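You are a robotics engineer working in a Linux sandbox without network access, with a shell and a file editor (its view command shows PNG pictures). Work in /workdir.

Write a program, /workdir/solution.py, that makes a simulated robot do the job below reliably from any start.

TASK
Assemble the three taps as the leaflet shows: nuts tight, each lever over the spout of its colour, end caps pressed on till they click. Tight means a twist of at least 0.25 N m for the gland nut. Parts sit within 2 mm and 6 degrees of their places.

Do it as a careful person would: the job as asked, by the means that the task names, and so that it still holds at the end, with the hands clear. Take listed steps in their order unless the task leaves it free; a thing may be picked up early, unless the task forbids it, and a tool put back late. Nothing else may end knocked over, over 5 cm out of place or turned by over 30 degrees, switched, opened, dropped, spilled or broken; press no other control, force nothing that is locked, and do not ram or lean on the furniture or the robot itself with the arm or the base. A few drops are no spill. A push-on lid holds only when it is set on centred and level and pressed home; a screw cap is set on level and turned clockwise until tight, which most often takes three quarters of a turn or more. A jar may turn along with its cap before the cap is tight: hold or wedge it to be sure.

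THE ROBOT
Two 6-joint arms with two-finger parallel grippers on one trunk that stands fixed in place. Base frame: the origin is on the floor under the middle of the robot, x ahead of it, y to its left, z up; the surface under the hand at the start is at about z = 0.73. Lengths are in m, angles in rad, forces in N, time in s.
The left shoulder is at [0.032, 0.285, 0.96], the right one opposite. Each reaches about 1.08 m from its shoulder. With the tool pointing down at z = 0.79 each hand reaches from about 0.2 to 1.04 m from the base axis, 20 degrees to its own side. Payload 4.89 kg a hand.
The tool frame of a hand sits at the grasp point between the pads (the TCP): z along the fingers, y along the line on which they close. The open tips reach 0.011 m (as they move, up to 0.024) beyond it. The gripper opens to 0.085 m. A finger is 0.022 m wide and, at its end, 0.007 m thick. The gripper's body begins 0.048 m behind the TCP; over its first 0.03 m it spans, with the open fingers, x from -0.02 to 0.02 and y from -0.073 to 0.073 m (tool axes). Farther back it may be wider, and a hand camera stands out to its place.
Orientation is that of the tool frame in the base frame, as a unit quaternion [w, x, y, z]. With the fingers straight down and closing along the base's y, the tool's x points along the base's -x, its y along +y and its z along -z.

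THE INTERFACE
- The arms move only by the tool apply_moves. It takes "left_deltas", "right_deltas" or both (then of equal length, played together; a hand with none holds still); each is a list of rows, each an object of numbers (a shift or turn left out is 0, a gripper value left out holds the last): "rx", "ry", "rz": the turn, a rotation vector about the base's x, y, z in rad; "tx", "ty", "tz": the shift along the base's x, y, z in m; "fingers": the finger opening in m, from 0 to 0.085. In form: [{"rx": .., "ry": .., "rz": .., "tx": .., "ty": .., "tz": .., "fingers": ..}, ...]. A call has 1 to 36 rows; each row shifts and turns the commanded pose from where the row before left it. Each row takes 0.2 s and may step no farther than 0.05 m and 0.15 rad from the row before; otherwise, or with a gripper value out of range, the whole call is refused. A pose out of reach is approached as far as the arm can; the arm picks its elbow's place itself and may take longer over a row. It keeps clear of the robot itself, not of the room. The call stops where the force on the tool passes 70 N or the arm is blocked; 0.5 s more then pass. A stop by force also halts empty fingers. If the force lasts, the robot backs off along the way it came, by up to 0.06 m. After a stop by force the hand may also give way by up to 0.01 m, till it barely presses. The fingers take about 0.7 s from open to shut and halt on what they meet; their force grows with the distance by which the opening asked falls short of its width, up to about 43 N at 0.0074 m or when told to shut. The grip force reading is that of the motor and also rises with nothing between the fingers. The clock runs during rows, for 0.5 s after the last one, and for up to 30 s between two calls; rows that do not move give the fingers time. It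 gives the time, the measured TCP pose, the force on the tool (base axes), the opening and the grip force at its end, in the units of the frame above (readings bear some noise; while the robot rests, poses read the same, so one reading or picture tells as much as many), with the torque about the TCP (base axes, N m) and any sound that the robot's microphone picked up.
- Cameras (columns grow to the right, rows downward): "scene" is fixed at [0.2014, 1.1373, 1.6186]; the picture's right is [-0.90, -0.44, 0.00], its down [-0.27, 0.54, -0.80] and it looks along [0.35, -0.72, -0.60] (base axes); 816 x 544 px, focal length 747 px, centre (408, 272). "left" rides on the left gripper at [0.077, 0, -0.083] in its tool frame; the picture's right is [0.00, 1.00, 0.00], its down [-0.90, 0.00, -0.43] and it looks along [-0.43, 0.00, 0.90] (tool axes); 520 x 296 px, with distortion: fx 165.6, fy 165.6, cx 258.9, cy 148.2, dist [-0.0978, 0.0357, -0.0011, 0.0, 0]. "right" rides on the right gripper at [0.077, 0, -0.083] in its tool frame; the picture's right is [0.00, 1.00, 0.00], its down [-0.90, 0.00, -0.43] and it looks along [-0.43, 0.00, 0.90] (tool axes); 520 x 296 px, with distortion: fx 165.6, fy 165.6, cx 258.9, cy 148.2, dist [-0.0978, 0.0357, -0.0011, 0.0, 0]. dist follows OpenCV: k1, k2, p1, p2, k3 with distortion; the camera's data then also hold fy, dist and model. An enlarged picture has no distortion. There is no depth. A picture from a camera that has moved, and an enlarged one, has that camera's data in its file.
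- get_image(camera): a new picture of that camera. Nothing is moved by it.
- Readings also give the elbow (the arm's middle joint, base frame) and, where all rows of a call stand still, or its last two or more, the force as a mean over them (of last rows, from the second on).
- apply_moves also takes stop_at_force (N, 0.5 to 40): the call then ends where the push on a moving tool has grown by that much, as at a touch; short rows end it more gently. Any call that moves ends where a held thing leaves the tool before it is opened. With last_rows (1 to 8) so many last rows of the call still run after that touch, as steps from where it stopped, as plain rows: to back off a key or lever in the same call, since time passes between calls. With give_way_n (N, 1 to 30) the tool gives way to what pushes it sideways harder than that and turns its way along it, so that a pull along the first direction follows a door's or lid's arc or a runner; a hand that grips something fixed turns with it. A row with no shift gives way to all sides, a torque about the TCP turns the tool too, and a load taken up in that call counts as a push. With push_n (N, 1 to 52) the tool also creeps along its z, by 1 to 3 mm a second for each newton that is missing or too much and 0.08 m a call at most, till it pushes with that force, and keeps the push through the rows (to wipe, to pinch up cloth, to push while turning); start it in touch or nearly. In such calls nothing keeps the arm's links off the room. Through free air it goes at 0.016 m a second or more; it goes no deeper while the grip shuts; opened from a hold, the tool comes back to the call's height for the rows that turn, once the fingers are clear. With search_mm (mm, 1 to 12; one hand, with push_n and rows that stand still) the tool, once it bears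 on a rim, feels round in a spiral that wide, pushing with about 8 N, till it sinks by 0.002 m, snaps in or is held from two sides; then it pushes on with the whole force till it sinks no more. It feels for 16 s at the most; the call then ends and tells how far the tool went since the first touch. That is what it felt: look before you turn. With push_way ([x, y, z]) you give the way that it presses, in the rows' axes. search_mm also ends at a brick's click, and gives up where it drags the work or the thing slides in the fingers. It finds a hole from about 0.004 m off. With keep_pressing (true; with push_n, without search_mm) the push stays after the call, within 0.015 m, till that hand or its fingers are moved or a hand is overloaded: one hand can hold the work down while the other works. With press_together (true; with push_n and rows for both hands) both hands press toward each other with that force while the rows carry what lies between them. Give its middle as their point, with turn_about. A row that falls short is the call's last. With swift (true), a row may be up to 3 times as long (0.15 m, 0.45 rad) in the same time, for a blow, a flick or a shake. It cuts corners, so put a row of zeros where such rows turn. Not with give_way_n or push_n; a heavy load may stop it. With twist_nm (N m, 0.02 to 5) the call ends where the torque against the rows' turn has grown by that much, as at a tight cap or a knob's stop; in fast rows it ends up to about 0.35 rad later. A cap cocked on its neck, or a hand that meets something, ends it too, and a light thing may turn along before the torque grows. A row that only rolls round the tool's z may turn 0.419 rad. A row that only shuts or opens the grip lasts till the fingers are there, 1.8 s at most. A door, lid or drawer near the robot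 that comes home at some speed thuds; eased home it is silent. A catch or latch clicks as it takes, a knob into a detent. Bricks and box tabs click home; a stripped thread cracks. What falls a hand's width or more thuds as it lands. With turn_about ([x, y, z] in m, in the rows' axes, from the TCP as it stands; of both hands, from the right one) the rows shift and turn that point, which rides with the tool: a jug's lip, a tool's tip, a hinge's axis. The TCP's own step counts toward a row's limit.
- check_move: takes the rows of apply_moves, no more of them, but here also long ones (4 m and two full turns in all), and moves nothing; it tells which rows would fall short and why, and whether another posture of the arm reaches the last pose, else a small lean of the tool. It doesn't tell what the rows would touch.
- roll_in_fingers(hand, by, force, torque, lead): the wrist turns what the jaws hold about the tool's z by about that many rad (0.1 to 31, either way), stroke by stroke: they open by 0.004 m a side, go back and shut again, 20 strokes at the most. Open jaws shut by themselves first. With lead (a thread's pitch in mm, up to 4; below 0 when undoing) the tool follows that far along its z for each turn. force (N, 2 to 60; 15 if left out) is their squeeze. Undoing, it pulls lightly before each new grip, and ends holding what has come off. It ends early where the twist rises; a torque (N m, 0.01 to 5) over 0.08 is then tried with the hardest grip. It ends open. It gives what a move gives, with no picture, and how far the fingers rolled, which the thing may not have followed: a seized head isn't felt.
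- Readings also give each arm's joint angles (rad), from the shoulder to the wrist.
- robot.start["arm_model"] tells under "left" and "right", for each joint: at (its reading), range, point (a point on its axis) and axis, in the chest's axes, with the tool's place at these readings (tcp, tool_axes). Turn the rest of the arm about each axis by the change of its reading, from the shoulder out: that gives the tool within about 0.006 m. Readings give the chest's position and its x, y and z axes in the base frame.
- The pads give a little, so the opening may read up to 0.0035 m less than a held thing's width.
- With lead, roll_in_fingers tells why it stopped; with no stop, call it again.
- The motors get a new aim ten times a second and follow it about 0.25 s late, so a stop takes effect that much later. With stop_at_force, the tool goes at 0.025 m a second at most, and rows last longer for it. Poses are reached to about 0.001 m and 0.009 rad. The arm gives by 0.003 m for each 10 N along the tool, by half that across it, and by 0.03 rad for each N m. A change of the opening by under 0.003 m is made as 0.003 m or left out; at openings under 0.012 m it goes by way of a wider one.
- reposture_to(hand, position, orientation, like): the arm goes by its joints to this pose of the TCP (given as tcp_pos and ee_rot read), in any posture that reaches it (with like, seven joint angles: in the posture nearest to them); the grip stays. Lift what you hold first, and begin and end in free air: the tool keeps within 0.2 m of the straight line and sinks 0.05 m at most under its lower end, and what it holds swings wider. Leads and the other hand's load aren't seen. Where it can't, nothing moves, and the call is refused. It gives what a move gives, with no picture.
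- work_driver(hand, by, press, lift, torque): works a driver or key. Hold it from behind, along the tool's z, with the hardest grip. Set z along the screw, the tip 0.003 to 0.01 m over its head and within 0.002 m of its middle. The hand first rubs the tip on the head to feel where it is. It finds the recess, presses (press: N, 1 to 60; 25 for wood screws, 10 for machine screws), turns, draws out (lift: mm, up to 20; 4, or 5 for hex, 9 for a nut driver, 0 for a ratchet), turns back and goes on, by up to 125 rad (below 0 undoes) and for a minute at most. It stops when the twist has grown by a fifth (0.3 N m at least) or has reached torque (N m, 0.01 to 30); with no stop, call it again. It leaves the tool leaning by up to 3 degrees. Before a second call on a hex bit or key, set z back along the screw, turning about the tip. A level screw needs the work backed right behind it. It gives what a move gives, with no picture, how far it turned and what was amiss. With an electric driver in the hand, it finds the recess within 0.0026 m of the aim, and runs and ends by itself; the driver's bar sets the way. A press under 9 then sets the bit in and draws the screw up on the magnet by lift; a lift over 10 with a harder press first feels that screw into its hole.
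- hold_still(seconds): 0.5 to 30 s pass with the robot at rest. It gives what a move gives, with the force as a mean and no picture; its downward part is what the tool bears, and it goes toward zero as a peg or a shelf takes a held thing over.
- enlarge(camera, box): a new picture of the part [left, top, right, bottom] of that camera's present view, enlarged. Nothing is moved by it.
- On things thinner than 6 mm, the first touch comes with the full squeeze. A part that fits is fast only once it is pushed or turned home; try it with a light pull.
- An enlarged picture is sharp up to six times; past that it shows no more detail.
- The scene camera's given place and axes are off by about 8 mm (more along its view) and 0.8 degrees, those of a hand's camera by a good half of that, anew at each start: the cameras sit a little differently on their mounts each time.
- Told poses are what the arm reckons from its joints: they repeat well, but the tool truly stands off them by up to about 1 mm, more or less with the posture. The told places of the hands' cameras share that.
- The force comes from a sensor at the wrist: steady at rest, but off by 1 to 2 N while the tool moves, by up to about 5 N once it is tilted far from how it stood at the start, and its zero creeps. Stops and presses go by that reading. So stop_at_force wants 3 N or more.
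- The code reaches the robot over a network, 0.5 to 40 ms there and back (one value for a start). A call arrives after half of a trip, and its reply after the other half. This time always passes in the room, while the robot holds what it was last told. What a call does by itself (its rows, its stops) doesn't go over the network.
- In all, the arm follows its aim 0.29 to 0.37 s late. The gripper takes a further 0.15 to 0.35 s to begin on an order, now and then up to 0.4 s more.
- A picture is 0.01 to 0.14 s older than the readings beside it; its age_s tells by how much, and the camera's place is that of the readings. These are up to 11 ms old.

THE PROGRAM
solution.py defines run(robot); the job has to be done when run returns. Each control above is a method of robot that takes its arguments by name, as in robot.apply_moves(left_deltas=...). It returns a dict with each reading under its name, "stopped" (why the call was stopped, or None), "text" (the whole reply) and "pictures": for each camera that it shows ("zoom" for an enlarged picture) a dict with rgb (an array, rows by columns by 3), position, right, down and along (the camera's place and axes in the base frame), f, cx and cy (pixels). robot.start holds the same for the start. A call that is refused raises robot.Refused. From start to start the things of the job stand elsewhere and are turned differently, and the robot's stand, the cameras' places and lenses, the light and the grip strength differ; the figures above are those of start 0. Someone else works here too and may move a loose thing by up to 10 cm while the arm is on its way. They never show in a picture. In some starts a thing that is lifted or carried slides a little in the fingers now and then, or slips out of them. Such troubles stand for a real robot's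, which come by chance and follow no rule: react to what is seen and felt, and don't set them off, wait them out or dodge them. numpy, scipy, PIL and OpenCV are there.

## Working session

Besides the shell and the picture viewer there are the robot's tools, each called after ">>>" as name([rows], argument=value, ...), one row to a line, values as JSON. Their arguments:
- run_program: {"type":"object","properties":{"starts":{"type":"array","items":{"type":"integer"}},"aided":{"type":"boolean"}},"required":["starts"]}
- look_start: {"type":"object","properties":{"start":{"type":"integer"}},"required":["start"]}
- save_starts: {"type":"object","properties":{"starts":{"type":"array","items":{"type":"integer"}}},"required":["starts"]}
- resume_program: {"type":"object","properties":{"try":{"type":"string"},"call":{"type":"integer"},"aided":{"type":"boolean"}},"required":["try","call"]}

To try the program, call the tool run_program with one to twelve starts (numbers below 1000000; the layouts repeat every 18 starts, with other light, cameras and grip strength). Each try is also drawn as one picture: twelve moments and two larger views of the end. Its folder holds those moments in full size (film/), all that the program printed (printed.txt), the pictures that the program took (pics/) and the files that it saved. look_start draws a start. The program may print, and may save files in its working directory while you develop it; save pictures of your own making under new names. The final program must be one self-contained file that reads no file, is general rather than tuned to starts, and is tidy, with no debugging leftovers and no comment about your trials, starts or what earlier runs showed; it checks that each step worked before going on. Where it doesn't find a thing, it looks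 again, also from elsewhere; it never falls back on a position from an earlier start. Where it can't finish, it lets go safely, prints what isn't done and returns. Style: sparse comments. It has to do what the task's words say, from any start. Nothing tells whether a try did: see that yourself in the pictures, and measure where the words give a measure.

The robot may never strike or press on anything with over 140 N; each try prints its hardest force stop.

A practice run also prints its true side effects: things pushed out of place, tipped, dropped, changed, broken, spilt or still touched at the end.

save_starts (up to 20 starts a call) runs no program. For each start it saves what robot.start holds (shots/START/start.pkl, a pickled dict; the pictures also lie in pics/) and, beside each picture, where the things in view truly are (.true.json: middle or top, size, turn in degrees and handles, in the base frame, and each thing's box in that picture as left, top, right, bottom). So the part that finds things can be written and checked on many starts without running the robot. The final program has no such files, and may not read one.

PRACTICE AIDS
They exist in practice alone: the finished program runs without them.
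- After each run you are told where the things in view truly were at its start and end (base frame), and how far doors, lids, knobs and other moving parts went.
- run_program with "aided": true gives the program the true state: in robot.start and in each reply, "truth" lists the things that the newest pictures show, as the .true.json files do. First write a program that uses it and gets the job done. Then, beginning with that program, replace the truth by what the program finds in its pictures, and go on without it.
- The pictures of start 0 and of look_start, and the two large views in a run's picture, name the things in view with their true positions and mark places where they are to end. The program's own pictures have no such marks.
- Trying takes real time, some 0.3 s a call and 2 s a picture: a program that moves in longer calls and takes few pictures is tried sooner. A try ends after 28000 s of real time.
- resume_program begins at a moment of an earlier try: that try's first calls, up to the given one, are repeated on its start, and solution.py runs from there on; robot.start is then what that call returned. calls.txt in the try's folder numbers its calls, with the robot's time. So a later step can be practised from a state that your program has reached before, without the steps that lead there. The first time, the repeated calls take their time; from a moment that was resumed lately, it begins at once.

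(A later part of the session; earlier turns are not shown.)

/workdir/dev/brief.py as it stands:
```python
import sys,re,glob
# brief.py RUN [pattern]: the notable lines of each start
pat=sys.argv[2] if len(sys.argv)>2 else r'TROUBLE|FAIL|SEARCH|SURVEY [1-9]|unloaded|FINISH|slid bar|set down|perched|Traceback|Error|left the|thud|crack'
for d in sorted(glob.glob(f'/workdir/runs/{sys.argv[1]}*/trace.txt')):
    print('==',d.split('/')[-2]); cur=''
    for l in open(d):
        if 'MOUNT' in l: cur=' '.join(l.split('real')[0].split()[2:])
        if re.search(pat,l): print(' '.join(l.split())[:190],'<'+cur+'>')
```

>>> run_program(starts=[320,321,322,323,324,325,326,327,328,329,330,331])

```text
start 320: the program ran to its end; ended at 1634 s after 706 calls; force stops 0; side effects: none; picture: runs/044_start320/film.png
truly, at the start (base frame, m): tap bar middle [0.779, 0.196, 0.782], turned -89.0 degrees; tap cartridge middle [0.698, 0.388, 0.774], turned 170.0 degrees; sealing ring middle [0.872, 0.348, 0.742], turned 7.0 degrees; chrome collar middle [0.901, 0.208, 0.743], turned 11.0 degrees; white lever middle [0.758, -0.099, 0.745], turned -89.0 degrees; tap cartridge middle [0.893, 0.418, 0.774], turned 86.0 degrees; sealing ring middle [0.819, 0.481, 0.742], turned -151.0 degrees; chrome collar middle [0.94, -0.147, 0.743], turned 82.0 degrees; orange lever middle [0.718, -0.215, 0.745], turned 157.0 degrees; tap cartridge middle [0.928, 0.515, 0.774], turned 149.0 degrees; sealing ring middle [0.73, 0.473, 0.742], turned -37.0 degrees; chrome collar middle [0.801, -0.199, 0.743], turned -122.0 degrees; blue lever middle [0.757, -0.019, 0.745], turned -89.0 degrees; gland nut middle [0.682, 0.195, 0.748], turned 3.0 degrees; end cap middle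 [0.672, -0.004, 0.743], turned -103.0 degrees; gland nut middle [0.617, 0.66, 0.747], turned 99.0 degrees
truly, at the end (base frame, m): tap bar middle [0.779, 0.196, 0.782], turned -89.0 degrees; tap cartridge middle [0.793, 0.291, 0.836], turned 93.0 degrees; sealing ring middle [0.795, 0.101, 0.83], turned -180.0 degrees; chrome collar middle [0.901, 0.208, 0.743], turned 11.0 degrees; white lever middle [0.758, -0.099, 0.745], turned -89.0 degrees; tap cartridge middle [0.794, 0.197, 0.836], turned 90.0 degrees; sealing ring middle [0.795, 0.197, 0.83], turned 116.0 degrees; chrome collar middle [0.94, -0.147, 0.743], turned 82.0 degrees; orange lever middle [0.718, -0.215, 0.745], turned 157.0 degrees; tap cartridge middle [0.795, 0.101, 0.836], turned -89.0 degrees; sealing ring middle [0.793, 0.291, 0.83], turned -55.0 degrees; chrome collar middle [0.801, -0.199, 0.743], turned -122.0 degrees; blue lever middle [0.757, -0.019, 0.745], turned -89.0 degrees; gland nut middle [0.794, 0.196, 0.828], turned -85.0 degrees; end cap middle [0.672, -0.004, 0.743], turned -103.0 degrees; gland nut middle [0.63, 0.143, 0.748], turned 64.0 degrees
Not done on tap 1: collar, lever, end cap.
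Not done on tap 2: collar, lever, end cap.
Not done on tap 3: gland nut, collar, lever, end cap.
out of practice time

start 321: the program ran to its end; ended at 1987 s after 786 calls; force stops 0; side effects: none; picture: runs/044_start321/film.png
truly, at the start (base frame, m): tap bar middle [0.672, 0.238, 0.782], turned 165.0 degrees; tap cartridge middle [0.775, 0.486, 0.774], turned -1.0 degrees; sealing ring middle [0.686, 0.418, 0.742], turned 167.0 degrees; chrome collar middle [0.82, 0.084, 0.743], turned 83.0 degrees; white lever middle [0.729, -0.08, 0.745], turned -86.0 degrees; tap cartridge middle [0.842, 0.631, 0.774], turned 65.0 degrees; sealing ring middle [0.77, 0.692, 0.742], turned -109.0 degrees; chrome collar middle [0.767, -0.169, 0.742], turned 71.0 degrees; orange lever middle [0.638, -0.127, 0.745], turned 63.0 degrees; tap cartridge middle [0.847, 0.714, 0.774], turned 132.0 degrees; sealing ring middle [0.72, 0.76, 0.741], turned -124.0 degrees; chrome collar middle [0.841, -0.077, 0.743], turned 99.0 degrees; blue lever middle [0.72, 0.088, 0.745], turned -35.0 degrees; gland nut middle [0.606, 0.577, 0.748], turned 15.0 degrees; end cap middle [0.619, 0.113, 0.743], turned 166.0 degrees; gland nut middle [0.633, 0.652, 0.748], turned 69.0 degrees
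truly, at the end (base frame, m): tap bar middle [0.671, 0.238, 0.782], turned 165.0 degrees; tap cartridge middle [0.759, 0.2, 0.836], turned -18.0 degrees; sealing ring middle [0.759, 0.201, 0.83], turned 137.0 degrees; chrome collar middle [0.667, 0.224, 0.843], turned -134.0 degrees; white lever middle [0.765, 0.218, 0.856], turned 162.0 degrees; tap cartridge middle [0.667, 0.224, 0.836], turned -16.0 degrees; sealing ring middle [0.668, 0.224, 0.83], turned -26.0 degrees; chrome collar middle [0.575, 0.248, 0.843], turned 28.0 degrees; orange lever middle [0.673, 0.242, 0.856], turned 164.0 degrees; tap cartridge middle [0.576, 0.248, 0.836], turned 165.0 degrees; sealing ring middle [0.576, 0.248, 0.83], turned 121.0 degrees; chrome collar middle [0.758, 0.2, 0.843], turned 114.0 degrees; blue lever middle [0.581, 0.267, 0.856], turned 165.0 degrees; gland nut middle [0.76, 0.2, 0.828], turned -88.0 degrees; end cap middle [0.619, 0.113, 0.743], turned 166.0 degrees; gland nut middle [0.668, 0.224, 0.828], turned 168.0 degrees
Not done on tap 1: end cap.
Not done on tap 2: end cap.
Not done on tap 3: end cap.
out of practice time

start 322: the program ran to its end; ended at 1733 s after 642 calls; force stops 0; side effects: none; picture: runs/044_start322/film.png
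truly, at the start (base frame, m): tap bar middle [0.823, 0.193, 0.782], turned -91.0 degrees; tap cartridge middle [0.951, 0.185, 0.774], turned -34.0 degrees; sealing ring middle [0.848, 0.398, 0.742], turned -149.0 degrees; chrome collar middle [0.746, -0.021, 0.743], turned -92.0 degrees; white lever middle [0.82, -0.112, 0.745], turned -66.0 degrees; tap cartridge middle [0.948, 0.481, 0.774], turned -129.0 degrees; sealing ring middle [0.863, 0.618, 0.742], turned 102.0 degrees; chrome collar middle [0.919, -0.126, 0.743], turned 3.0 degrees; orange lever middle [0.836, -0.248, 0.745], turned -151.0 degrees; tap cartridge middle [0.93, 0.586, 0.774], turned -57.0 degrees; sealing ring middle [0.745, 0.542, 0.742], turned -67.0 degrees; chrome collar middle [0.92, -0.217, 0.743], turned -113.0 degrees; blue lever middle [0.94, 0.037, 0.745], turned 94.0 degrees; gland nut middle [0.694, 0.177, 0.748], turned -156.0 degrees; end cap middle [0.688, -0.02, 0.743], turned -91.0 degrees; gland nut middle [0.671, 0.577, 0.748], turned -6.0 degrees
truly, at the end (base frame, m): tap bar middle [0.823, 0.192, 0.782], turned -91.0 degrees; tap cartridge middle [0.836, 0.097, 0.836], turned 89.0 degrees; sealing ring middle [0.837, 0.192, 0.83], turned -105.0 degrees; chrome collar middle [0.742, 0.042, 0.756], turned -101.0 degrees; white lever middle [0.82, -0.112, 0.745], turned -66.0 degrees; tap cartridge middle [0.838, 0.192, 0.836], turned -89.0 degrees; sealing ring middle [0.836, 0.097, 0.83], turned 56.0 degrees; chrome collar middle [0.839, 0.287, 0.843], turned 58.0 degrees; orange lever middle [0.836, -0.248, 0.745], turned -151.0 degrees; tap cartridge middle [0.839, 0.287, 0.836], turned -93.0 degrees; sealing ring middle [0.84, 0.287, 0.83], turned -90.0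 degrees; chrome collar middle [0.837, 0.191, 0.844], turned -78.0 degrees; blue lever middle [0.94, 0.037, 0.745], turned 94.0 degrees; gland nut middle [0.838, 0.192, 0.828], turned -160.0 degrees; end cap middle [0.688, -0.02, 0.743], turned -91.0 degrees; gland nut middle [0.84, 0.287, 0.828], turned -77.0 degrees
Not done on tap 1: lever, end cap.
Not done on tap 2: lever, end cap.
Not done on tap 3: collar, lever, end cap.
out of practice time

start 323: the program ran to its end; ended at 1265 s after 496 calls; force stops 0; side effects: none; picture: runs/044_start323/film.png
truly, at the start (base frame, m): tap bar middle [0.799, 0.192, 0.782], turned -95.0 degrees; tap cartridge middle [0.907, 0.219, 0.774], turned -139.0 degrees; sealing ring middle [0.913, 0.281, 0.742], turned 23.0 degrees; chrome collar middle [0.914, 0.092, 0.743], turned -67.0 degrees; white lever middle [0.756, -0.085, 0.745], turned -49.0 degrees; tap cartridge middle [0.826, 0.651, 0.774], turned 44.0 degrees; sealing ring middle [0.773, 0.422, 0.742], turned -92.0 degrees; chrome collar middle [0.768, -0.273, 0.742], turned 12.0 degrees; orange lever middle [0.884, -0.238, 0.745], turned -49.0 degrees; tap cartridge middle [0.862, 0.584, 0.774], turned -122.0 degrees; sealing ring middle [0.965, 0.352, 0.742], turned 13.0 degrees; chrome collar middle [0.91, -0.119, 0.743], turned -91.0 degrees; blue lever middle [0.758, -0.02, 0.745], turned -95.0 degrees; gland nut middle [0.683, 0.383, 0.748], turned 14.0 degrees; end cap middle [0.683, 0.062, 0.743], turned -13.0 degrees; gland nut middle [0.618, 0.442, 0.747], turned -79.0 degrees
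truly, at the end (base frame, m): tap bar middle [0.8, 0.192, 0.782], turned -95.0 degrees; tap cartridge middle [0.806, 0.096, 0.836], turned -92.0 degrees; chrome collar middle [0.822, 0.284, 0.843], turned -41.0 degrees; white lever middle [0.756, -0.085, 0.745], turned -49.0 degrees; tap cartridge middle [0.823, 0.285, 0.836], turned 83.0 degrees; chrome collar middle [0.768, -0.273, 0.742], turned 12.0 degrees; orange lever middle [0.884, -0.238, 0.745], turned -49.0 degrees; tap cartridge middle [0.815, 0.19, 0.836], turned -91.0 degrees; sealing ring middle [1.003, 0.216, 0.734], turned -68.0 degrees; chrome collar middle [0.91, -0.119, 0.743], turned -91.0 degrees; blue lever middle [0.758, -0.02, 0.745], turned -95.0 degrees; gland nut middle [0.822, 0.286, 0.828], turned -42.0 degrees; end cap middle [0.683, 0.062, 0.743], turned -13.0 degrees; gland nut middle [0.618, 0.442, 0.747], turned -79.0 degrees; end cap middle [0.636, -0.093, 0.743], turned 53.0 degrees; gland nut middle [0.814, 0.191, 0.828], turned -71.0 degrees
Tap 3: the sealing ring cannot be taken where it lies.
Not done on tap 1: lever, end cap.
Not done on tap 2: collar, lever, end cap.
Not done on tap 3: sealing ring, gland nut, collar, lever, end cap.
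out of practice time

start 324: the program ran to its end; ended at 2035 s after 855 calls; force stops 0; side effects: none; picture: runs/044_start324/film.png
truly, at the start (base frame, m): tap bar middle [0.739, 0.136, 0.782], turned -70.0 degrees; tap cartridge middle [0.778, 0.352, 0.774], turned 159.0 degrees; sealing ring middle [0.889, 0.269, 0.742], turned 49.0 degrees; chrome collar middle [0.75, -0.072, 0.743], turned -93.0 degrees; white lever middle [0.715, -0.173, 0.745], turned -80.0 degrees; tap cartridge middle [0.932, 0.406, 0.774], turned -155.0 degrees; sealing ring middle [0.806, 0.575, 0.742], turned 37.0 degrees; chrome collar middle [0.892, -0.141, 0.743], turned -53.0 degrees; orange lever middle [0.704, -0.25, 0.745], turned 27.0 degrees; tap cartridge middle [0.853, 0.485, 0.774], turned 80.0 degrees; sealing ring middle [0.728, 0.555, 0.742], turned 85.0 degrees; chrome collar middle [0.887, -0.329, 0.743], turned -47.0 degrees; blue lever middle [0.908, -0.031, 0.745], turned 3.0 degrees; gland nut middle [0.593, 0.383, 0.748], turned -46.0 degrees; end cap middle [0.645, -0.079, 0.743], turned -91.0 degrees; gland nut middle [0.66, 0.476, 0.748], turned -104.0 degrees
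truly, at the end (base frame, m): tap bar middle [0.739, 0.136, 0.782], turned -70.0 degrees; tap cartridge middle [0.786, 0.052, 0.836], turned 109.0 degrees; sealing ring middle [0.786, 0.052, 0.83], turned 12.0 degrees; chrome collar middle [0.72, 0.23, 0.843], turned -58.0 degrees; white lever middle [0.703, 0.224, 0.857], turned -70.0 degrees; sealing ring middle [0.753, 0.142, 0.83], turned 32.0 degrees; chrome collar middle [0.752, 0.142, 0.844], turned -10.0 degrees; orange lever middle [0.735, 0.135, 0.857], turned -67.0 degrees; tap cartridge middle [0.721, 0.23, 0.836], turned 110.0 degrees; sealing ring middle [0.721, 0.23, 0.83], turned 18.0 degrees; chrome collar middle [0.785, 0.053, 0.843], turned -112.0 degrees; blue lever middle [0.767, 0.046, 0.857], turned -71.0 degrees; gland nut middle [0.785, 0.052, 0.828], turned -105.0 degrees; end cap middle [0.721, 0.23, 0.87], turned -66.0 degrees; gland nut middle [0.721, 0.23, 0.828], turned -160.0 degrees; end cap middle [0.753, 0.142, 0.87], turned 27.0 degrees

start 325: the program ran to its end; ended at 757 s after 378 calls; force stops 0; side effects: none; picture: runs/044_start325/film.png
truly, at the start (base frame, m): tap bar middle [0.808, 0.14, 0.782], turned -91.0 degrees; tap cartridge middle [0.92, 0.173, 0.774], turned -162.0 degrees; sealing ring middle [0.788, 0.355, 0.742], turned -91.0 degrees; chrome collar middle [0.922, 0.103, 0.743], turned -108.0 degrees; white lever middle [0.768, -0.141, 0.745], turned -16.0 degrees; tap cartridge middle [0.936, 0.545, 0.774], turned 54.0 degrees; sealing ring middle [0.76, 0.49, 0.742], turned -167.0 degrees; chrome collar middle [0.946, -0.3, 0.743], turned 156.0 degrees; orange lever middle [0.814, -0.287, 0.745], turned -48.0 degrees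; tap cartridge middle [0.855, 0.492, 0.774], turned -167.0 degrees; sealing ring middle [0.963, 0.446, 0.742], turned -140.0 degrees; chrome collar middle [0.858, -0.082, 0.743], turned 106.0 degrees; blue lever middle [0.78, -0.075, 0.745], turned -91.0 degrees; gland nut middle [0.648, 0.308, 0.748], turned -116.0 degrees; end cap middle [0.67, -0.052, 0.743], turned 13.0 degrees; gland nut middle [0.696, 0.228, 0.748], turned -92.0 degrees
truly, at the end (base frame, m): tap bar middle [0.808, 0.14, 0.782], turned -91.0 degrees; tap cartridge middle [0.905, 0.103, 0.757], turned -93.0 degrees; sealing ring middle [0.788, 0.355, 0.742], turned -91.0 degrees; chrome collar middle [0.922, 0.103, 0.743], turned -108.0 degrees; white lever middle [0.768, -0.141, 0.745], turned -16.0 degrees; tap cartridge middle [0.823, 0.139, 0.836], turned 93.0 degrees; sealing ring middle [0.76, 0.49, 0.742], turned -167.0 degrees; chrome collar middle [0.946, -0.3, 0.743], turned 156.0 degrees; orange lever middle [0.814, -0.287, 0.745], turned -48.0 degrees; tap cartridge middle [0.825, 0.234, 0.836], turned 92.0 degrees; sealing ring middle [0.963, 0.446, 0.742], turned -140.0 degrees; chrome collar middle [0.858, -0.082, 0.743], turned 106.0 degrees; blue lever middle [0.78, -0.075, 0.745], turned -91.0 degrees; gland nut middle [0.648, 0.308, 0.748], turned -116.0 degrees; end cap middle [0.67, -0.052, 0.743], turned 13.0 degrees; gland nut middle [0.696, 0.228, 0.748], turned -92.0 degrees
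Not done on tap 1: sealing ring, gland nut, collar, lever, end cap.
Not done on tap 2: sealing ring, gland nut, collar, lever, end cap.
Not done on tap 3: cartridge, sealing ring, gland nut, collar, lever, end cap.
out of practice time

start 326: the program ran to its end; ended at 1756 s after 740 calls; force stops 0; side effects: none; picture: runs/044_start326/film.png
truly, at the start (base frame, m): tap bar middle [0.64, 0.301, 0.782], turned 92.0 degrees; tap cartridge middle [0.773, 0.455, 0.774], turned 67.0 degrees; sealing ring middle [0.702, 0.556, 0.742], turned 28.0 degrees; chrome collar middle [0.81, 0.131, 0.743], turned 177.0 degrees; white lever middle [0.718, 0.013, 0.745], turned -46.0 degrees; tap cartridge middle [0.785, 0.798, 0.774], turned -66.0 degrees; sealing ring middle [0.734, 0.785, 0.742], turned 151.0 degrees; chrome collar middle [0.828, -0.089, 0.743], turned -21.0 degrees; orange lever middle [0.682, -0.086, 0.745], turned 21.0 degrees; tap cartridge middle [0.707, 0.712, 0.774], turned -113.0 degrees; sealing ring middle [0.649, 0.591, 0.742], turned 59.0 degrees; chrome collar middle [0.608, -0.041, 0.743], turned -88.0 degrees; blue lever middle [0.803, 0.373, 0.745], turned 11.0 degrees; gland nut middle [0.537, 0.799, 0.748], turned -123.0 degrees; end cap middle [0.481, 0.396, 0.743], turned -136.0 degrees; gland nut middle [0.501, 0.533, 0.748], turned 122.0 degrees
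truly, at the end (base frame, m): tap bar middle [0.64, 0.301, 0.782], turned 92.0 degrees; tap cartridge middle [0.626, 0.301, 0.836], turned 94.0 degrees; sealing ring middle [0.626, 0.3, 0.83], turned -81.0 degrees; chrome collar middle [0.81, 0.131, 0.743], turned 177.0 degrees; white lever middle [0.718, 0.013, 0.745], turned -46.0 degrees; tap cartridge middle [0.622, 0.395, 0.836], turned -86.0 degrees; sealing ring middle [0.622, 0.394, 0.83], turned -6.0 degrees; chrome collar middle [0.828, -0.089, 0.743], turned -21.0 degrees; orange lever middle [0.682, -0.086, 0.745], turned 21.0 degrees; tap cartridge middle [0.629, 0.205, 0.836], turned -87.0 degrees; sealing ring middle [0.629, 0.205, 0.83], turned -45.0 degrees; chrome collar middle [0.608, -0.041, 0.743], turned -88.0 degrees; blue lever middle [0.803, 0.373, 0.745], turned 11.0 degrees; gland nut middle [0.569, 0.57, 0.748], turned -73.0 degrees; end cap middle [0.481, 0.396, 0.743], turned -136.0 degrees; gland nut middle [0.629, 0.205, 0.828], turned 25.0 degrees
Not done on tap 1: collar, lever, end cap.
Not done on tap 2: collar, lever, end cap.
Not done on tap 3: gland nut, collar, lever, end cap.
out of practice time

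start 327: the program ran to its end; ended at 1468 s after 585 calls; force stops 0; side effects: none; picture: runs/044_start327/film.png
truly, at the start (base frame, m): tap bar middle [0.725, 0.19, 0.782], turned -90.0 degrees; tap cartridge middle [0.846, 0.389, 0.774], turned -114.0 degrees; sealing ring middle [0.852, 0.295, 0.742], turned -88.0 degrees; chrome collar middle [0.827, -0.006, 0.743], turned -14.0 degrees; white lever middle [0.701, -0.105, 0.745], turned -90.0 degrees; tap cartridge middle [0.84, 0.456, 0.774], turned -147.0 degrees; sealing ring middle [0.749, 0.412, 0.742], turned -20.0 degrees; chrome collar middle [0.717, -0.269, 0.743], turned 1.0 degrees; orange lever middle [0.741, -0.198, 0.745], turned -30.0 degrees; tap cartridge middle [0.784, 0.727, 0.742], turned -15.0 degrees; sealing ring middle [0.687, 0.589, 0.742], turned -147.0 degrees; chrome collar middle [0.808, -0.263, 0.743], turned 140.0 degrees; blue lever middle [0.851, 0.184, 0.745], turned 124.0 degrees; gland nut middle [0.506, 0.085, 0.74], turned -142.0 degrees; end cap middle [0.628, 0.007, 0.743], turned 93.0 degrees; gland nut middle [0.512, 0.31, 0.745], turned 16.0 degrees
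truly, at the end (base frame, m): tap bar middle [0.725, 0.19, 0.782], turned -90.0 degrees; tap cartridge middle [0.74, 0.095, 0.836], turned -88.0 degrees; sealing ring middle [0.74, 0.095, 0.83], turned -92.0 degrees; chrome collar middle [0.827, -0.006, 0.743], turned -14.0 degrees; white lever middle [0.701, -0.105, 0.745], turned -90.0 degrees; tap cartridge middle [0.74, 0.285, 0.836], turned -90.0 degrees; sealing ring middle [0.739, 0.19, 0.83], turned 0.0 degrees; chrome collar middle [0.717, -0.269, 0.743], turned 1.0 degrees; orange lever middle [0.741, -0.198, 0.745], turned -30.0 degrees; tap cartridge middle [0.74, 0.19, 0.836], turned -89.0 degrees; sealing ring middle [0.741, 0.285, 0.83], turned -164.0 degrees; chrome collar middle [0.808, -0.263, 0.743], turned 140.0 degrees; blue lever middle [0.851, 0.184, 0.745], turned 124.0 degrees; gland nut middle [0.74, 0.285, 0.828], turned -153.0 degrees; end cap middle [0.628, 0.007, 0.743], turned 93.0 degrees; gland nut middle [0.74, 0.095, 0.828], turned -61.0 degrees
Not done on tap 1: collar, lever, end cap.
Not done on tap 2: collar, lever, end cap.
Not done on tap 3: collar, lever, end cap.
out of practice time

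start 328: the program ran to its end; ended at 2037 s after 853 calls; force stops 0; side effects: none; picture: runs/044_start328/film.png
truly, at the start (base frame, m): tap bar middle [0.725, 0.245, 0.782], turned -89.0 degrees; tap cartridge middle [0.82, 0.45, 0.774], turned -86.0 degrees; sealing ring middle [0.739, 0.454, 0.742], turned 122.0 degrees; chrome collar middle [0.846, 0.037, 0.743], turned -175.0 degrees; white lever middle [0.726, -0.049, 0.745], turned -92.0 degrees; tap cartridge middle [0.871, 0.56, 0.774], turned -9.0 degrees; sealing ring middle [0.655, 0.634, 0.742], turned -37.0 degrees; chrome collar middle [0.876, -0.135, 0.743], turned 87.0 degrees; orange lever middle [0.733, -0.219, 0.744], turned -102.0 degrees; tap cartridge middle [0.872, 0.467, 0.774], turned -168.0 degrees; sealing ring middle [0.792, 0.573, 0.742], turned 43.0 degrees; chrome collar middle [0.75, -0.111, 0.743], turned 37.0 degrees; blue lever middle [0.681, 0.034, 0.745], turned -88.0 degrees; gland nut middle [0.517, 0.357, 0.746], turned 31.0 degrees; end cap middle [0.601, 0.027, 0.743], turned -89.0 degrees; gland nut middle [0.589, 0.399, 0.748], turned 140.0 degrees
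truly, at the end (base frame, m): tap bar middle [0.725, 0.245, 0.782], turned -89.0 degrees; tap cartridge middle [0.738, 0.34, 0.836], turned -87.0 degrees; sealing ring middle [0.74, 0.245, 0.83], turned 170.0 degrees; chrome collar middle [0.74, 0.245, 0.844], turned 151.0 degrees; white lever middle [0.718, 0.339, 0.857], turned -87.0 degrees; sealing ring middle [0.738, 0.341, 0.83], turned -55.0 degrees; chrome collar middle [0.742, 0.15, 0.843], turned 98.0 degrees; orange lever middle [0.721, 0.244, 0.857], turned -88.0 degrees; tap cartridge middle [0.74, 0.245, 0.836], turned 92.0 degrees; sealing ring middle [0.744, 0.15, 0.83], turned 5.0 degrees; chrome collar middle [0.737, 0.34, 0.843], turned 83.0 degrees; blue lever middle [0.724, 0.149, 0.856], turned -88.0 degrees; gland nut middle [0.743, 0.15, 0.828], turned 69.0 degrees; end cap middle [0.738, 0.34, 0.87], turned -53.0 degrees; gland nut middle [0.74, 0.245, 0.828], turned 146.0 degrees; end cap middle [0.603, -0.053, 0.743], turned -89.0 degrees
Not done on tap 2: end cap.
Not done on tap 3: end cap.
out of practice time

start 329: the program ran to its end; ended at 1665 s after 673 calls; force stops 0; side effects: none; picture: runs/044_start329/film.png
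truly, at the start (base frame, m): tap bar middle [0.825, 0.14, 0.782], turned -90.0 degrees; tap cartridge middle [0.807, 0.339, 0.774], turned 59.0 degrees; sealing ring middle [0.945, 0.124, 0.742], turned -66.0 degrees; chrome collar middle [0.938, -0.043, 0.743], turned -128.0 degrees; white lever middle [0.844, -0.157, 0.745], turned -5.0 degrees; tap cartridge middle [0.892, 0.477, 0.774], turned -86.0 degrees; sealing ring middle [0.914, 0.593, 0.742], turned -20.0 degrees; chrome collar middle [0.896, -0.323, 0.743], turned -152.0 degrees; orange lever middle [0.783, -0.226, 0.745], turned 167.0 degrees; tap cartridge middle [0.748, 0.494, 0.774], turned -91.0 degrees; sealing ring middle [0.908, 0.534, 0.742], turned 166.0 degrees; chrome collar middle [0.973, -0.176, 0.743], turned -25.0 degrees; blue lever middle [0.876, -0.077, 0.745], turned 9.0 degrees; gland nut middle [0.711, 0.305, 0.748], turned 119.0 degrees; end cap middle [0.695, -0.075, 0.743], turned -90.0 degrees; gland nut middle [0.638, 0.352, 0.748], turned 63.0 degrees
truly, at the end (base frame, m): tap bar middle [0.825, 0.14, 0.782], turned -90.0 degrees; tap cartridge middle [0.84, 0.14, 0.836], turned 90.0 degrees; sealing ring middle [0.84, 0.044, 0.83], turned -57.0 degrees; chrome collar middle [0.938, -0.043, 0.743], turned -128.0 degrees; white lever middle [0.844, -0.157, 0.745], turned -5.0 degrees; tap cartridge middle [0.84, 0.045, 0.836], turned 92.0 degrees; sealing ring middle [0.841, 0.14, 0.83], turned -63.0 degrees; chrome collar middle [0.896, -0.323, 0.743], turned -152.0 degrees; orange lever middle [0.783, -0.226, 0.745], turned 167.0 degrees; tap cartridge middle [0.84, 0.235, 0.836], turned -92.0 degrees; chrome collar middle [0.973, -0.176, 0.743], turned -25.0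 degrees; blue lever middle [0.876, -0.077, 0.745], turned 9.0 degrees; gland nut middle [0.84, 0.14, 0.828], turned 87.0 degrees; end cap middle [0.695, -0.075, 0.743], turned -90.0 degrees; gland nut middle [0.68, 0.09, 0.748], turned 123.0 degrees; end cap middle [0.695, -0.155, 0.743], turned -90.0 degrees
Not done on tap 1: collar, lever, end cap.
Not done on tap 2: collar, lever, end cap.
Not done on tap 3: gland nut, collar, lever, end cap.
out of practice time

start 330: the program ran to its end; ended at 2051 s after 813 calls; force stops 0; side effects: none; picture: runs/044_start330/film.png
truly, at the start (base frame, m): tap bar middle [0.849, 0.084, 0.782], turned -3.0 degrees; tap cartridge middle [0.823, 0.355, 0.774], turned -17.0 degrees; sealing ring middle [0.978, 0.402, 0.742], turned -148.0 degrees; chrome collar middle [0.937, -0.021, 0.743], turned -91.0 degrees; white lever middle [0.796, -0.116, 0.745], turned -125.0 degrees; tap cartridge middle [1.007, 0.578, 0.774], turned 88.0 degrees; sealing ring middle [0.861, 0.632, 0.742], turned -145.0 degrees; chrome collar middle [0.873, -0.088, 0.743], turned -100.0 degrees; orange lever middle [0.918, -0.229, 0.745], turned -4.0 degrees; tap cartridge middle [0.918, 0.533, 0.774], turned 27.0 degrees; sealing ring middle [0.866, 0.546, 0.742], turned 76.0 degrees; chrome collar middle [1.014, -0.081, 0.743], turned -111.0 degrees; blue lever middle [0.904, 0.215, 0.745], turned 170.0 degrees; gland nut middle [0.766, 0.287, 0.748], turned 65.0 degrees; end cap middle [0.688, 0.198, 0.743], turned 173.0 degrees; gland nut middle [0.713, 0.476, 0.748], turned -48.0 degrees
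truly, at the end (base frame, m): tap bar middle [0.794, 0.104, 0.782], turned 1.0 degrees; tap cartridge middle [0.699, 0.12, 0.835], turned 3.0 degrees; sealing ring middle [0.889, 0.122, 0.831], turned 180.0 degrees; chrome collar middle [0.793, 0.121, 0.843], turned -114.0 degrees; white lever middle [0.699, 0.101, 0.856], turned 3.0 degrees; tap cartridge middle [0.889, 0.122, 0.836], turned 2.0 degrees; sealing ring middle [0.793, 0.12, 0.83], turned 169.0 degrees; chrome collar middle [0.699, 0.12, 0.843], turned -89.0 degrees; orange lever middle [0.794, 0.102, 0.856], turned 1.0 degrees; sealing ring middle [0.699, 0.12, 0.829], turned 50.0 degrees; chrome collar middle [0.888, 0.123, 0.844], turned -90.0 degrees; blue lever middle [0.889, 0.103, 0.857], turned 2.0 degrees; gland nut middle [0.889, 0.121, 0.828], turned 93.0 degrees; end cap middle [0.687, 0.198, 0.743], turned 173.0 degrees; gland nut middle [0.699, 0.119, 0.827], turned 164.0 degrees; end cap middle [0.734, -0.034, 0.743], turned -11.0 degrees
Not done on tap 1: end cap.
Not done on tap 2: end cap.
Not done on tap 3: end cap.
out of practice time

start 331: the program ran to its end; ended at 1448 s after 605 calls; force stops 0; side effects: none; picture: runs/044_start331/film.png
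truly, at the start (base frame, m): tap bar middle [0.819, 0.177, 0.782], turned -92.0 degrees; tap cartridge middle [0.864, 0.369, 0.774], turned -3.0 degrees; sealing ring middle [0.947, 0.37, 0.742], turned -93.0 degrees; chrome collar middle [0.939, 0.174, 0.743], turned -141.0 degrees; white lever middle [0.76, -0.108, 0.745], turned -147.0 degrees; tap cartridge middle [0.77, 0.452, 0.774], turned -46.0 degrees; sealing ring middle [0.818, 0.646, 0.739], turned -15.0 degrees; chrome collar middle [0.835, -0.109, 0.743], turned 117.0 degrees; orange lever middle [0.761, -0.27, 0.745], turned -44.0 degrees; tap cartridge middle [0.958, 0.495, 0.774], turned -59.0 degrees; sealing ring middle [0.855, 0.549, 0.742], turned -7.0 degrees; chrome collar middle [0.87, -0.237, 0.743], turned 25.0 degrees; blue lever middle [0.929, 0.013, 0.745], turned 38.0 degrees; gland nut middle [0.7, 0.176, 0.748], turned -13.0 degrees; end cap middle [0.683, -0.034, 0.743], turned -92.0 degrees; gland nut middle [0.673, 0.44, 0.748], turned 166.0 degrees
truly, at the end (base frame, m): tap bar middle [0.819, 0.177, 0.782], turned -92.0 degrees; tap cartridge middle [0.834, 0.177, 0.836], turned -92.0 degrees; sealing ring middle [0.834, 0.177, 0.83], turned -122.0 degrees; chrome collar middle [0.939, 0.174, 0.743], turned -141.0 degrees; white lever middle [0.76, -0.108, 0.745], turned -147.0 degrees; tap cartridge middle [0.836, 0.272, 0.836], turned -94.0 degrees; sealing ring middle [0.831, 0.081, 0.83], turned -141.0 degrees; chrome collar middle [0.835, -0.109, 0.743], turned 117.0 degrees; orange lever middle [0.761, -0.27, 0.745], turned -44.0 degrees; tap cartridge middle [0.831, 0.081, 0.836], turned -90.0 degrees; sealing ring middle [0.836, 0.272, 0.83], turned -31.0 degrees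; chrome collar middle [0.87, -0.237, 0.743], turned 25.0 degrees; blue lever middle [0.929, 0.013, 0.745], turned 38.0 degrees; gland nut middle [0.834, 0.177, 0.828], turned -13.0 degrees; end cap middle [0.683, -0.034, 0.743], turned -92.0 degrees; gland nut middle [0.667, 0.134, 0.748], turned -26.0 degrees
Not done on tap 1: collar, lever, end cap.
Not done on tap 2: collar, lever, end cap.
Not done on tap 3: gland nut, collar, lever, end cap.
out of practice time
```

```bash
cd /workdir; python3 dev/brief.py 044 'DROPPED|TROUBLE|set down|DRAG|left the tool|FINISH|SURVEY [1-9]|Traceback|Error' | grep -v "practice drop" | sed -e "s/, array(.*)) / /" -e 's/ w-\?[0-9.]* sh[0-9.]*//' -e "s/Missing('the //" -e "s/Trouble('the //" -e 's/; the commanded.*</ </' | cut -c1-135
```

```text
== 044_start320
220 DROPPED cartridge [733.1 353.8 860.7] <cartridge 0>
344 TROUBLE cartridge is not where it was' <cartridge 2>
404 move z 807.9 F [-0.1 -0.1 -0.2] o 0.0 g 27 ['stopped in row 12 (left hand): the held thing left the tool <cartridge 2>
404 TROUBLE left arm was stopped: stopped in row 12 (left hand): the held thing left the tool <cartridge 2>
482 set down left cartridge [749. 604.2 749.3] tilt90 yaw135 s1.00 <cartridge 2>
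512 set down left cartridge [748.7 604.8 773.9] tilt0 yaw-86 s1.00 <cartridge 2>
615 DROPPED sealing ring [807.8 336.4 941.6] <sealing ring 1>
699 TROUBLE sealing ring is not where it was' <sealing ring 2>
755 {'fingers': 0.025} tcp [865.2 342.2 775. ] F [-0.4 2.7 1.3] o 28.4 g 1 ['stopped in row 1 (left hand): the held thing left the tool
770 set down left sealing ring [770.7 465.2 741.2] tilt0 yaw4 s1.00 <sealing ring 2>
972 move z 783.6 F [ 0.7 -0.1 -0.8] o 32.0 g 0 ['stopped in row 5 (left hand): the held thing left the tool <gland nut 1>
972 TROUBLE gland nut is not in the hand as it was') <gland nut 1>
1187 DROPPED gland nut [759.4 215.2 939.5] <gland nut 2>
1258 set down left gland nut [633.2 243.7 747.4] tilt0 yaw-77 s1.00 <gland nut 2>
1305 TROUBLE gland nut has slid in the fingers') <gland nut 2>
1334 TROUBLE Missing('no further gland nut is to be seen') <gland nut 2>
1369 SURVEY 1 <gland nut 2>
1514 TROUBLE gland nut has slid in the fingers') <gland nut 2>
1533 SURVEY 2 <gland nut 2>
1600 FINISH [3, 3, 2] real 4975 cpu 953 <gland nut 2>
== 044_start321
259 move z 805.3 F [ 0.1 -0.2 -0.2] o 0.0 g 17 ['stopped in row 13 (left hand): the held thing left the tool <cartridge 1>
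259 TROUBLE left arm was stopped: stopped in row 13 (left hand): the held thing left the tool <cartridge 1>
432 DROPPED sealing ring [672.4 246. 941.1] <sealing ring 1>
540 DROPPED sealing ring [625.1 433.3 940.5] <sealing ring 2>
631 DROPPED gland nut [692.2 272. 940.2] <gland nut 0>
932 DROPPED gland nut [663.7 269.4 941.5] <gland nut 1>
994 TROUBLE gland nut has slid in the fingers') <gland nut 1>
1000 move z 939.6 F [-0.7 0.2 0.4] o 30.7 g 2 ['heard: thud', 'stopped in row 9 (left hand): the held thing left the tool <gland nut 1>
1094 set down left gland nut [662.5 449.2 759.1] tilt90 yaw33 s1.00 <gland nut 1>
1136 set down left gland nut [663. 449.4 747.4] tilt0 yaw4 s1.00 <gland nut 1>
1343 DROPPED gland nut [687.6 408.2 836.2] <gland nut 2>
1549 DROPPED collar [759. 200.4 939.1] <collar 0>
1606 move z 775.8 F [-1. 0.5 -0.7] o 25.7 g 1 ['stopped in row 4 (left hand): the held thing left the tool <collar 0>
1606 TROUBLE collar is not in the hand as it was') <collar 0>
1687 set down right collar [779.9 8.8 743. ] tilt0 yaw31 s1.00 <collar 0>
1808 set down right collar [799.8 28.4 743. ] tilt0 yaw31 s1.02 <collar 2>
1982 FINISH [5, 5, 5] real 4723 cpu 526 <lever 2>
== 044_start322
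346 DROPPED cartridge [807.7 259.4 929.1] <cartridge 2>
426 set down left cartridge [680.2 327.3 751.2] tilt90 yaw53 s1.00 <cartridge 2>
461 set down left cartridge [679.9 327.5 773.9] tilt0 yaw74 s1.12 <cartridge 2>
797 DROPPED gland nut [693.7 177.7 897.1] <gland nut 1>
998 move z 784.9 F [-0.3 0.1 -1.2] o 24.8 g 2 ['stopped in row 5 (left hand): the held thing left the tool <gland nut 2>
998 TROUBLE gland nut is not in the hand as it was') <gland nut 2>
1207 move z 893.2 F [ 1. 0.7 -1.8] o 3.6 g 2 ['stopped in row 6 (left hand): the held thing left the tool <collar 0>
1207 TROUBLE left arm was stopped: stopped in row 6 (left hand): the held thing left the tool <collar 0>
1302 set down right collar [675.7 87.4 743. ] tilt0 yaw40 s1.00 <collar 0>
1420 set down right collar [676.1 87.9 743. ] tilt0 yaw40 s1.00 <collar 1>
1475 DRAG left collar [759.9 37.3 752.6] tilt31 yaw-0 s1.14 z [ 0. 0. -100.] facing -30 shift [-84.3 50.1 0. ] <collar 2>
1496 TROUBLE collar is not where it was' <collar 2>
1506 TROUBLE collar cannot be taken where it lies' <collar 2>
1579 TROUBLE collar is not where it was' <collar 2>
1624 TROUBLE collar is not where it was' <collar 2>
1632 SURVEY 1 <collar 2>
1699 FINISH [4, 4, 3] real 4801 cpu 796 <collar 2>
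== 044_start323
298 DROPPED cartridge [868.5 171.6 860.6] <cartridge 2>
400 DROPPED sealing ring [774.1 422.9 942.1] <sealing ring 0>
492 DROPPED sealing ring [831.4 206.2 941.2] <sealing ring 1>
595 DROPPED sealing ring [808.8 95.9 940.4] <sealing ring 2>
611 TROUBLE sealing ring cannot be taken where it lies' <sealing ring 2>
649 TROUBLE sealing ring cannot be taken where it lies' <sealing ring 2>
688 TROUBLE sealing ring cannot be taken where it lies' <sealing ring 2>
721 SURVEY 1 <sealing ring 2>
786 TROUBLE sealing ring cannot be taken where it lies' <sealing ring 2>
825 TROUBLE sealing ring cannot be taken where it lies' <sealing ring 2>
864 TROUBLE sealing ring cannot be taken where it lies' <sealing ring 2>
1259 FINISH [4, 3, 1] real 4753 cpu 757 <collar 0>
== 044_start324
225 DROPPED cartridge [746.9 284.1 859.9] <cartridge 0>
376 move z 799.1 F [ 0.6 0. -1.3] o 0.0 g 19 ['stopped in row 11 (left hand): the held thing left the tool <cartridge 2>
376 TROUBLE left arm was stopped: stopped in row 11 (left hand): the held thing left the tool <cartridge 2>
450 set down left cartridge [817. 404.1 773.9] tilt0 yaw70 s1.03 <cartridge 2>
514 DROPPED sealing ring [721.3 275.2 940.8] <sealing ring 0>
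605 move z 777.5 F [-0.4 1. -0.2] o 25.3 g 0 ['stopped in row 13 (left hand): the held thing left the tool <sealing ring 1>
605 TROUBLE left arm was stopped: stopped in row 13 (left hand): the held thing left the tool <sealing ring 1>
740 DROPPED gland nut [706.4 247. 940.8] <gland nut 0>
954 DROPPED gland nut [700.6 370.8 896.2] <gland nut 1>
1165 DROPPED gland nut [646.5 406.3 830. ] <gland nut 2>
1459 set down right collar [632.2 6.1 743. ] tilt0 yaw37 s1.00 <collar 1>
1556 set down right collar [632.7 7. 743. ] tilt0 yaw36 s1.00 <collar 2>
1589 DROPPED collar [654.7 13.5 941.1] <collar 2>
1721 move z 777.3 F [0.1 0.3 0.3] o 0.0 g 18 ['stopped in row 6 (left hand): the held thing left the tool <lever 1>
1721 TROUBLE left arm was stopped: stopped in row 6 (left hand): the held thing left the tool <lever 1>
1841 set down left lever [776.8 424.4 744. ] tilt0 yaw91 s1.00 <lever 2>
2029 FINISH [6, 6, 6] real 4537 cpu 536 <end cap 2>
== 044_start325
313 DROPPED cartridge [858.8 49. 912.7] <cartridge 2>
329 TROUBLE Missing('no further cartridge is to be seen') <cartridge 2>
362 SURVEY 1 <cartridge 2>
427 TROUBLE cartridge cannot be taken where it lies' <cartridge 2>
471 TROUBLE Missing('no further cartridge is to be seen') <cartridge 2>
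513 SURVEY 2 <cartridge 2>
581 TROUBLE cartridge cannot be taken where it lies' <cartridge 2>
621 TROUBLE Missing('no further cartridge is to be seen') <cartridge 2>
655 SURVEY 3 <cartridge 2>
723 FINISH [1, 1, 0] real 4796 cpu 1122 <cartridge 2>
== 044_start326
257 move z 806.1 F [-0.2 0.2 -0.1] o 0.0 g 28 ['stopped in row 5 (left hand): the held thing left the tool <cartridge 1>
257 TROUBLE cartridge is not in the hand as it was') <cartridge 1>
355 DROPPED cartridge [643.2 450.9 860.8] <cartridge 2>
457 DROPPED sealing ring [645. 515.2 940.1] <sealing ring 0>
557 DROPPED sealing ring [665.2 433.7 941.4] <sealing ring 1>
660 DROPPED sealing ring [621.5 395.9 942.1] <sealing ring 2>
906 move z 784.3 F [-0.7 1.2 0.9] o 11.6 g 1 ['stopped in row 10 (left hand): the held thing left the tool <gland nut 1>
906 TROUBLE left arm was stopped: stopped in row 10 (left hand): the held thing left the tool <gland nut 1>
1115 DROPPED gland nut [620. 395.6 940.1] <gland nut 2>
1203 TROUBLE gland nut has slid in the fingers') <gland nut 2>
1378 TROUBLE gland nut does not go home') <gland nut 2>
1460 TROUBLE gland nut has slid in the fingers') <gland nut 2>
1480 SURVEY 1 <gland nut 2>
1692 TROUBLE gland nut does not go home') <gland nut 2>
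1722 FINISH [3, 3, 2] real 4894 cpu 728 <gland nut 2>
== 044_start327
264 DROPPED cartridge [739.1 189.5 905.3] <cartridge 1>
329 move z 793.1 F [-0.1 1.2 -0.7] o 0.0 g 30 ['stopped in row 8 (left hand): the held thing left the tool <cartridge 1>
329 TROUBLE left arm was stopped: stopped in row 8 (left hand): the held thing left the tool <cartridge 1>
373 TROUBLE cartridge is not where it was' <cartridge 1>
447 set down left cartridge [818.6 600.7 749.4] tilt90 yaw132 s1.00 <cartridge 1>
476 set down left cartridge [819. 600.9 773.9] tilt0 yaw135 s1.00 <cartridge 1>
517 TROUBLE Missing('no further cartridge is to be seen') <cartridge 2>
521 SURVEY 1 <cartridge 2>
635 TROUBLE cartridge was missed' <cartridge 2>
702 set down left cartridge [817.9 519.2 749.5] tilt90 yaw125 s1.00 <cartridge 2>
732 set down left cartridge [817.3 520.2 773.9] tilt0 yaw-66 s1.00 <cartridge 2>
808 move z 777.1 F [0.2 0.6 0.4] o 24.3 g 0 ['stopped in row 10 (left hand): the held thing left the tool <sealing ring 0>
808 TROUBLE left arm was stopped: stopped in row 10 (left hand): the held thing left the tool <sealing ring 0>
976 TROUBLE gland nut is not in the hand as it was') <gland nut 0>
1462 FINISH [3, 3, 3] real 5010 cpu 734 <gland nut 2>
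== 044_start328
214 DROPPED cartridge [772.5 338.3 925.7] <cartridge 0>
429 DROPPED sealing ring [739.4 245.7 941.4] <sealing ring 1>
483 {'fingers': 0.025} tcp [791.7 574.3 764.4] F [-0.3 1.2 1. ] o 25.9 g 3 ['stopped in row 1 (left hand): the held thing left the tool
586 TROUBLE sealing ring does not go home') <sealing ring 1>
610 TROUBLE sealing ring cannot be taken where it lies' <sealing ring 2>
706 DROPPED gland nut [588.9 400.1 897.1] <gland nut 0>
912 DROPPED gland nut [637.3 293.3 940.8] <gland nut 1>
1112 DROPPED gland nut [741.5 149.8 940.7] <gland nut 2>
1162 DRAG left gland nut [684. 208.5 761. ] tilt0 yaw-180 s0.79 z [ 0. 0. -100.] facing -0 shift [-94.2 -33.7 0. ] <gland nut 2>
1191 TROUBLE gland nut is not where it was' <gland nut 2>
1273 set down right gland nut [581.6 191.8 759.1] tilt90 yaw-106 s1.00 <gland nut 2>
1304 set down right gland nut [581.6 191.6 747.4] tilt0 yaw43 s1.00 <gland nut 2>
1522 DROPPED collar [739.1 245.5 941.4] <collar 1>
1576 DRAG left collar [773.2 176.9 756.2] tilt0 yaw0 s1.06 z [-35.4 35.4 -86.6] facing -176 shift [ 5.8 99.8 0. ] <collar 1>
1629 TROUBLE collar was missed' <collar 1>
1706 set down left collar [581.4 192.4 743. ] tilt0 yaw-24 s1.12 <collar 1>
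1794 set down right collar [ 668.9 -125.8 743. ] tilt0 yaw25 s1.00 <collar 2>
1916 set down right lever [ 708.7 -104.3 744. ] tilt0 yaw-155 s1.11 <lever 1>
2032 FINISH [6, 5, 5] real 4751 cpu 575 <end cap 0>
== 044_start329
302 DROPPED cartridge [870.9 302.9 862.3] <cartridge 2>
376 set down left cartridge [779.5 431.6 773.9] tilt0 yaw-179 s1.00 <cartridge 2>
552 set down left sealing ring [679.3 92.4 741.2] tilt0 yaw-28 s1.00 <sealing ring 2>
609 DROPPED gland nut [723.4 302.6 919.2] <gland nut 0>
822 DROPPED gland nut [838.6 138.9 940.6] <gland nut 1>
872 DRAG left gland nut [800.6 186.4 760.9] tilt0 yaw180 s0.99 z [ 20.7 20.7 -95.6] facing -1 shift [-99.9 4.6 0. ] <gland nut 1>
901 TROUBLE gland nut is not where it was' <gland nut 1>
973 set down left gland nut [778.7 411.9 747.4] tilt0 yaw-1 s1.00 <gland nut 1>
1095 TROUBLE gland nut does not go home') <gland nut 1>
1160 TROUBLE gland nut is not where it was' <gland nut 1>
1167 SURVEY 1 <gland nut 1>
1305 set down right gland nut [679.4 190.6 747.4] tilt0 yaw45 s1.00 <gland nut 1>
1601 TROUBLE gland nut does not go home') <gland nut 2>
1630 FINISH [3, 3, 2] real 5057 cpu 696 <gland nut 2>
== 044_start330
386 set down left cartridge [839.6 405.1 773.9] tilt0 yaw73 s1.00 <cartridge 2>
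541 set down left sealing ring [820.2 405.6 741.2] tilt0 yaw-1 s1.00 <sealing ring 2>
605 DROPPED gland nut [701.1 184.4 938.6] <gland nut 0>
978 DROPPED gland nut [860.8 157.6 940.1] <gland nut 2>
1225 set down right collar [ 709.1 -112.4 743. ] tilt0 yaw26 s1.00 <collar 0>
1260 DROPPED collar [704. -16. 939.] <collar 0>
1433 DROPPED collar [910.9 6.4 942.3] <collar 1>
1548 set down right collar [ 709.3 -112.6 743. ] tilt0 yaw25 s1.00 <collar 1>
1566 TROUBLE collar is not where it was' <collar 1>
1644 set down right collar [ 709.3 -112.3 743. ] tilt0 yaw25 s1.00 <collar 1>
1700 TROUBLE collar is not where it was' <collar 2>
1784 set down right collar [ 709. -112.9 743. ] tilt0 yaw25 s1.00 <collar 2>
1871 set down right lever [ 709.3 -112.7 744. ] tilt0 yaw-65 s1.00 <lever 0>
1961 set down right lever [ 709.4 -112.1 744. ] tilt0 yaw-64 s1.00 <lever 1>
2044 FINISH [5, 5, 5] real 4763 cpu 581 <lever 2>
== 044_start331
215 DROPPED cartridge [847.5 304.7 924.4] <cartridge 0>
483 DROPPED sealing ring [822.8 392.3 917.6] <sealing ring 2>
589 DROPPED gland nut [837.4 272.9 940.8] <gland nut 0>
945 TROUBLE gland nut has slid in the fingers') <gland nut 2>
974 TROUBLE Missing('no further gland nut is to be seen') <gland nut 2>
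1008 SURVEY 1 <gland nut 2>
1155 TROUBLE gland nut has slid in the fingers') <gland nut 2>
1237 TROUBLE gland nut has slid in the fingers') <gland nut 2>
1256 SURVEY 2 <gland nut 2>
1384 TROUBLE gland nut has slid in the fingers') <gland nut 2>
1412 FINISH [3, 3, 2] real 4711 cpu 826 <gland nut 2>
```

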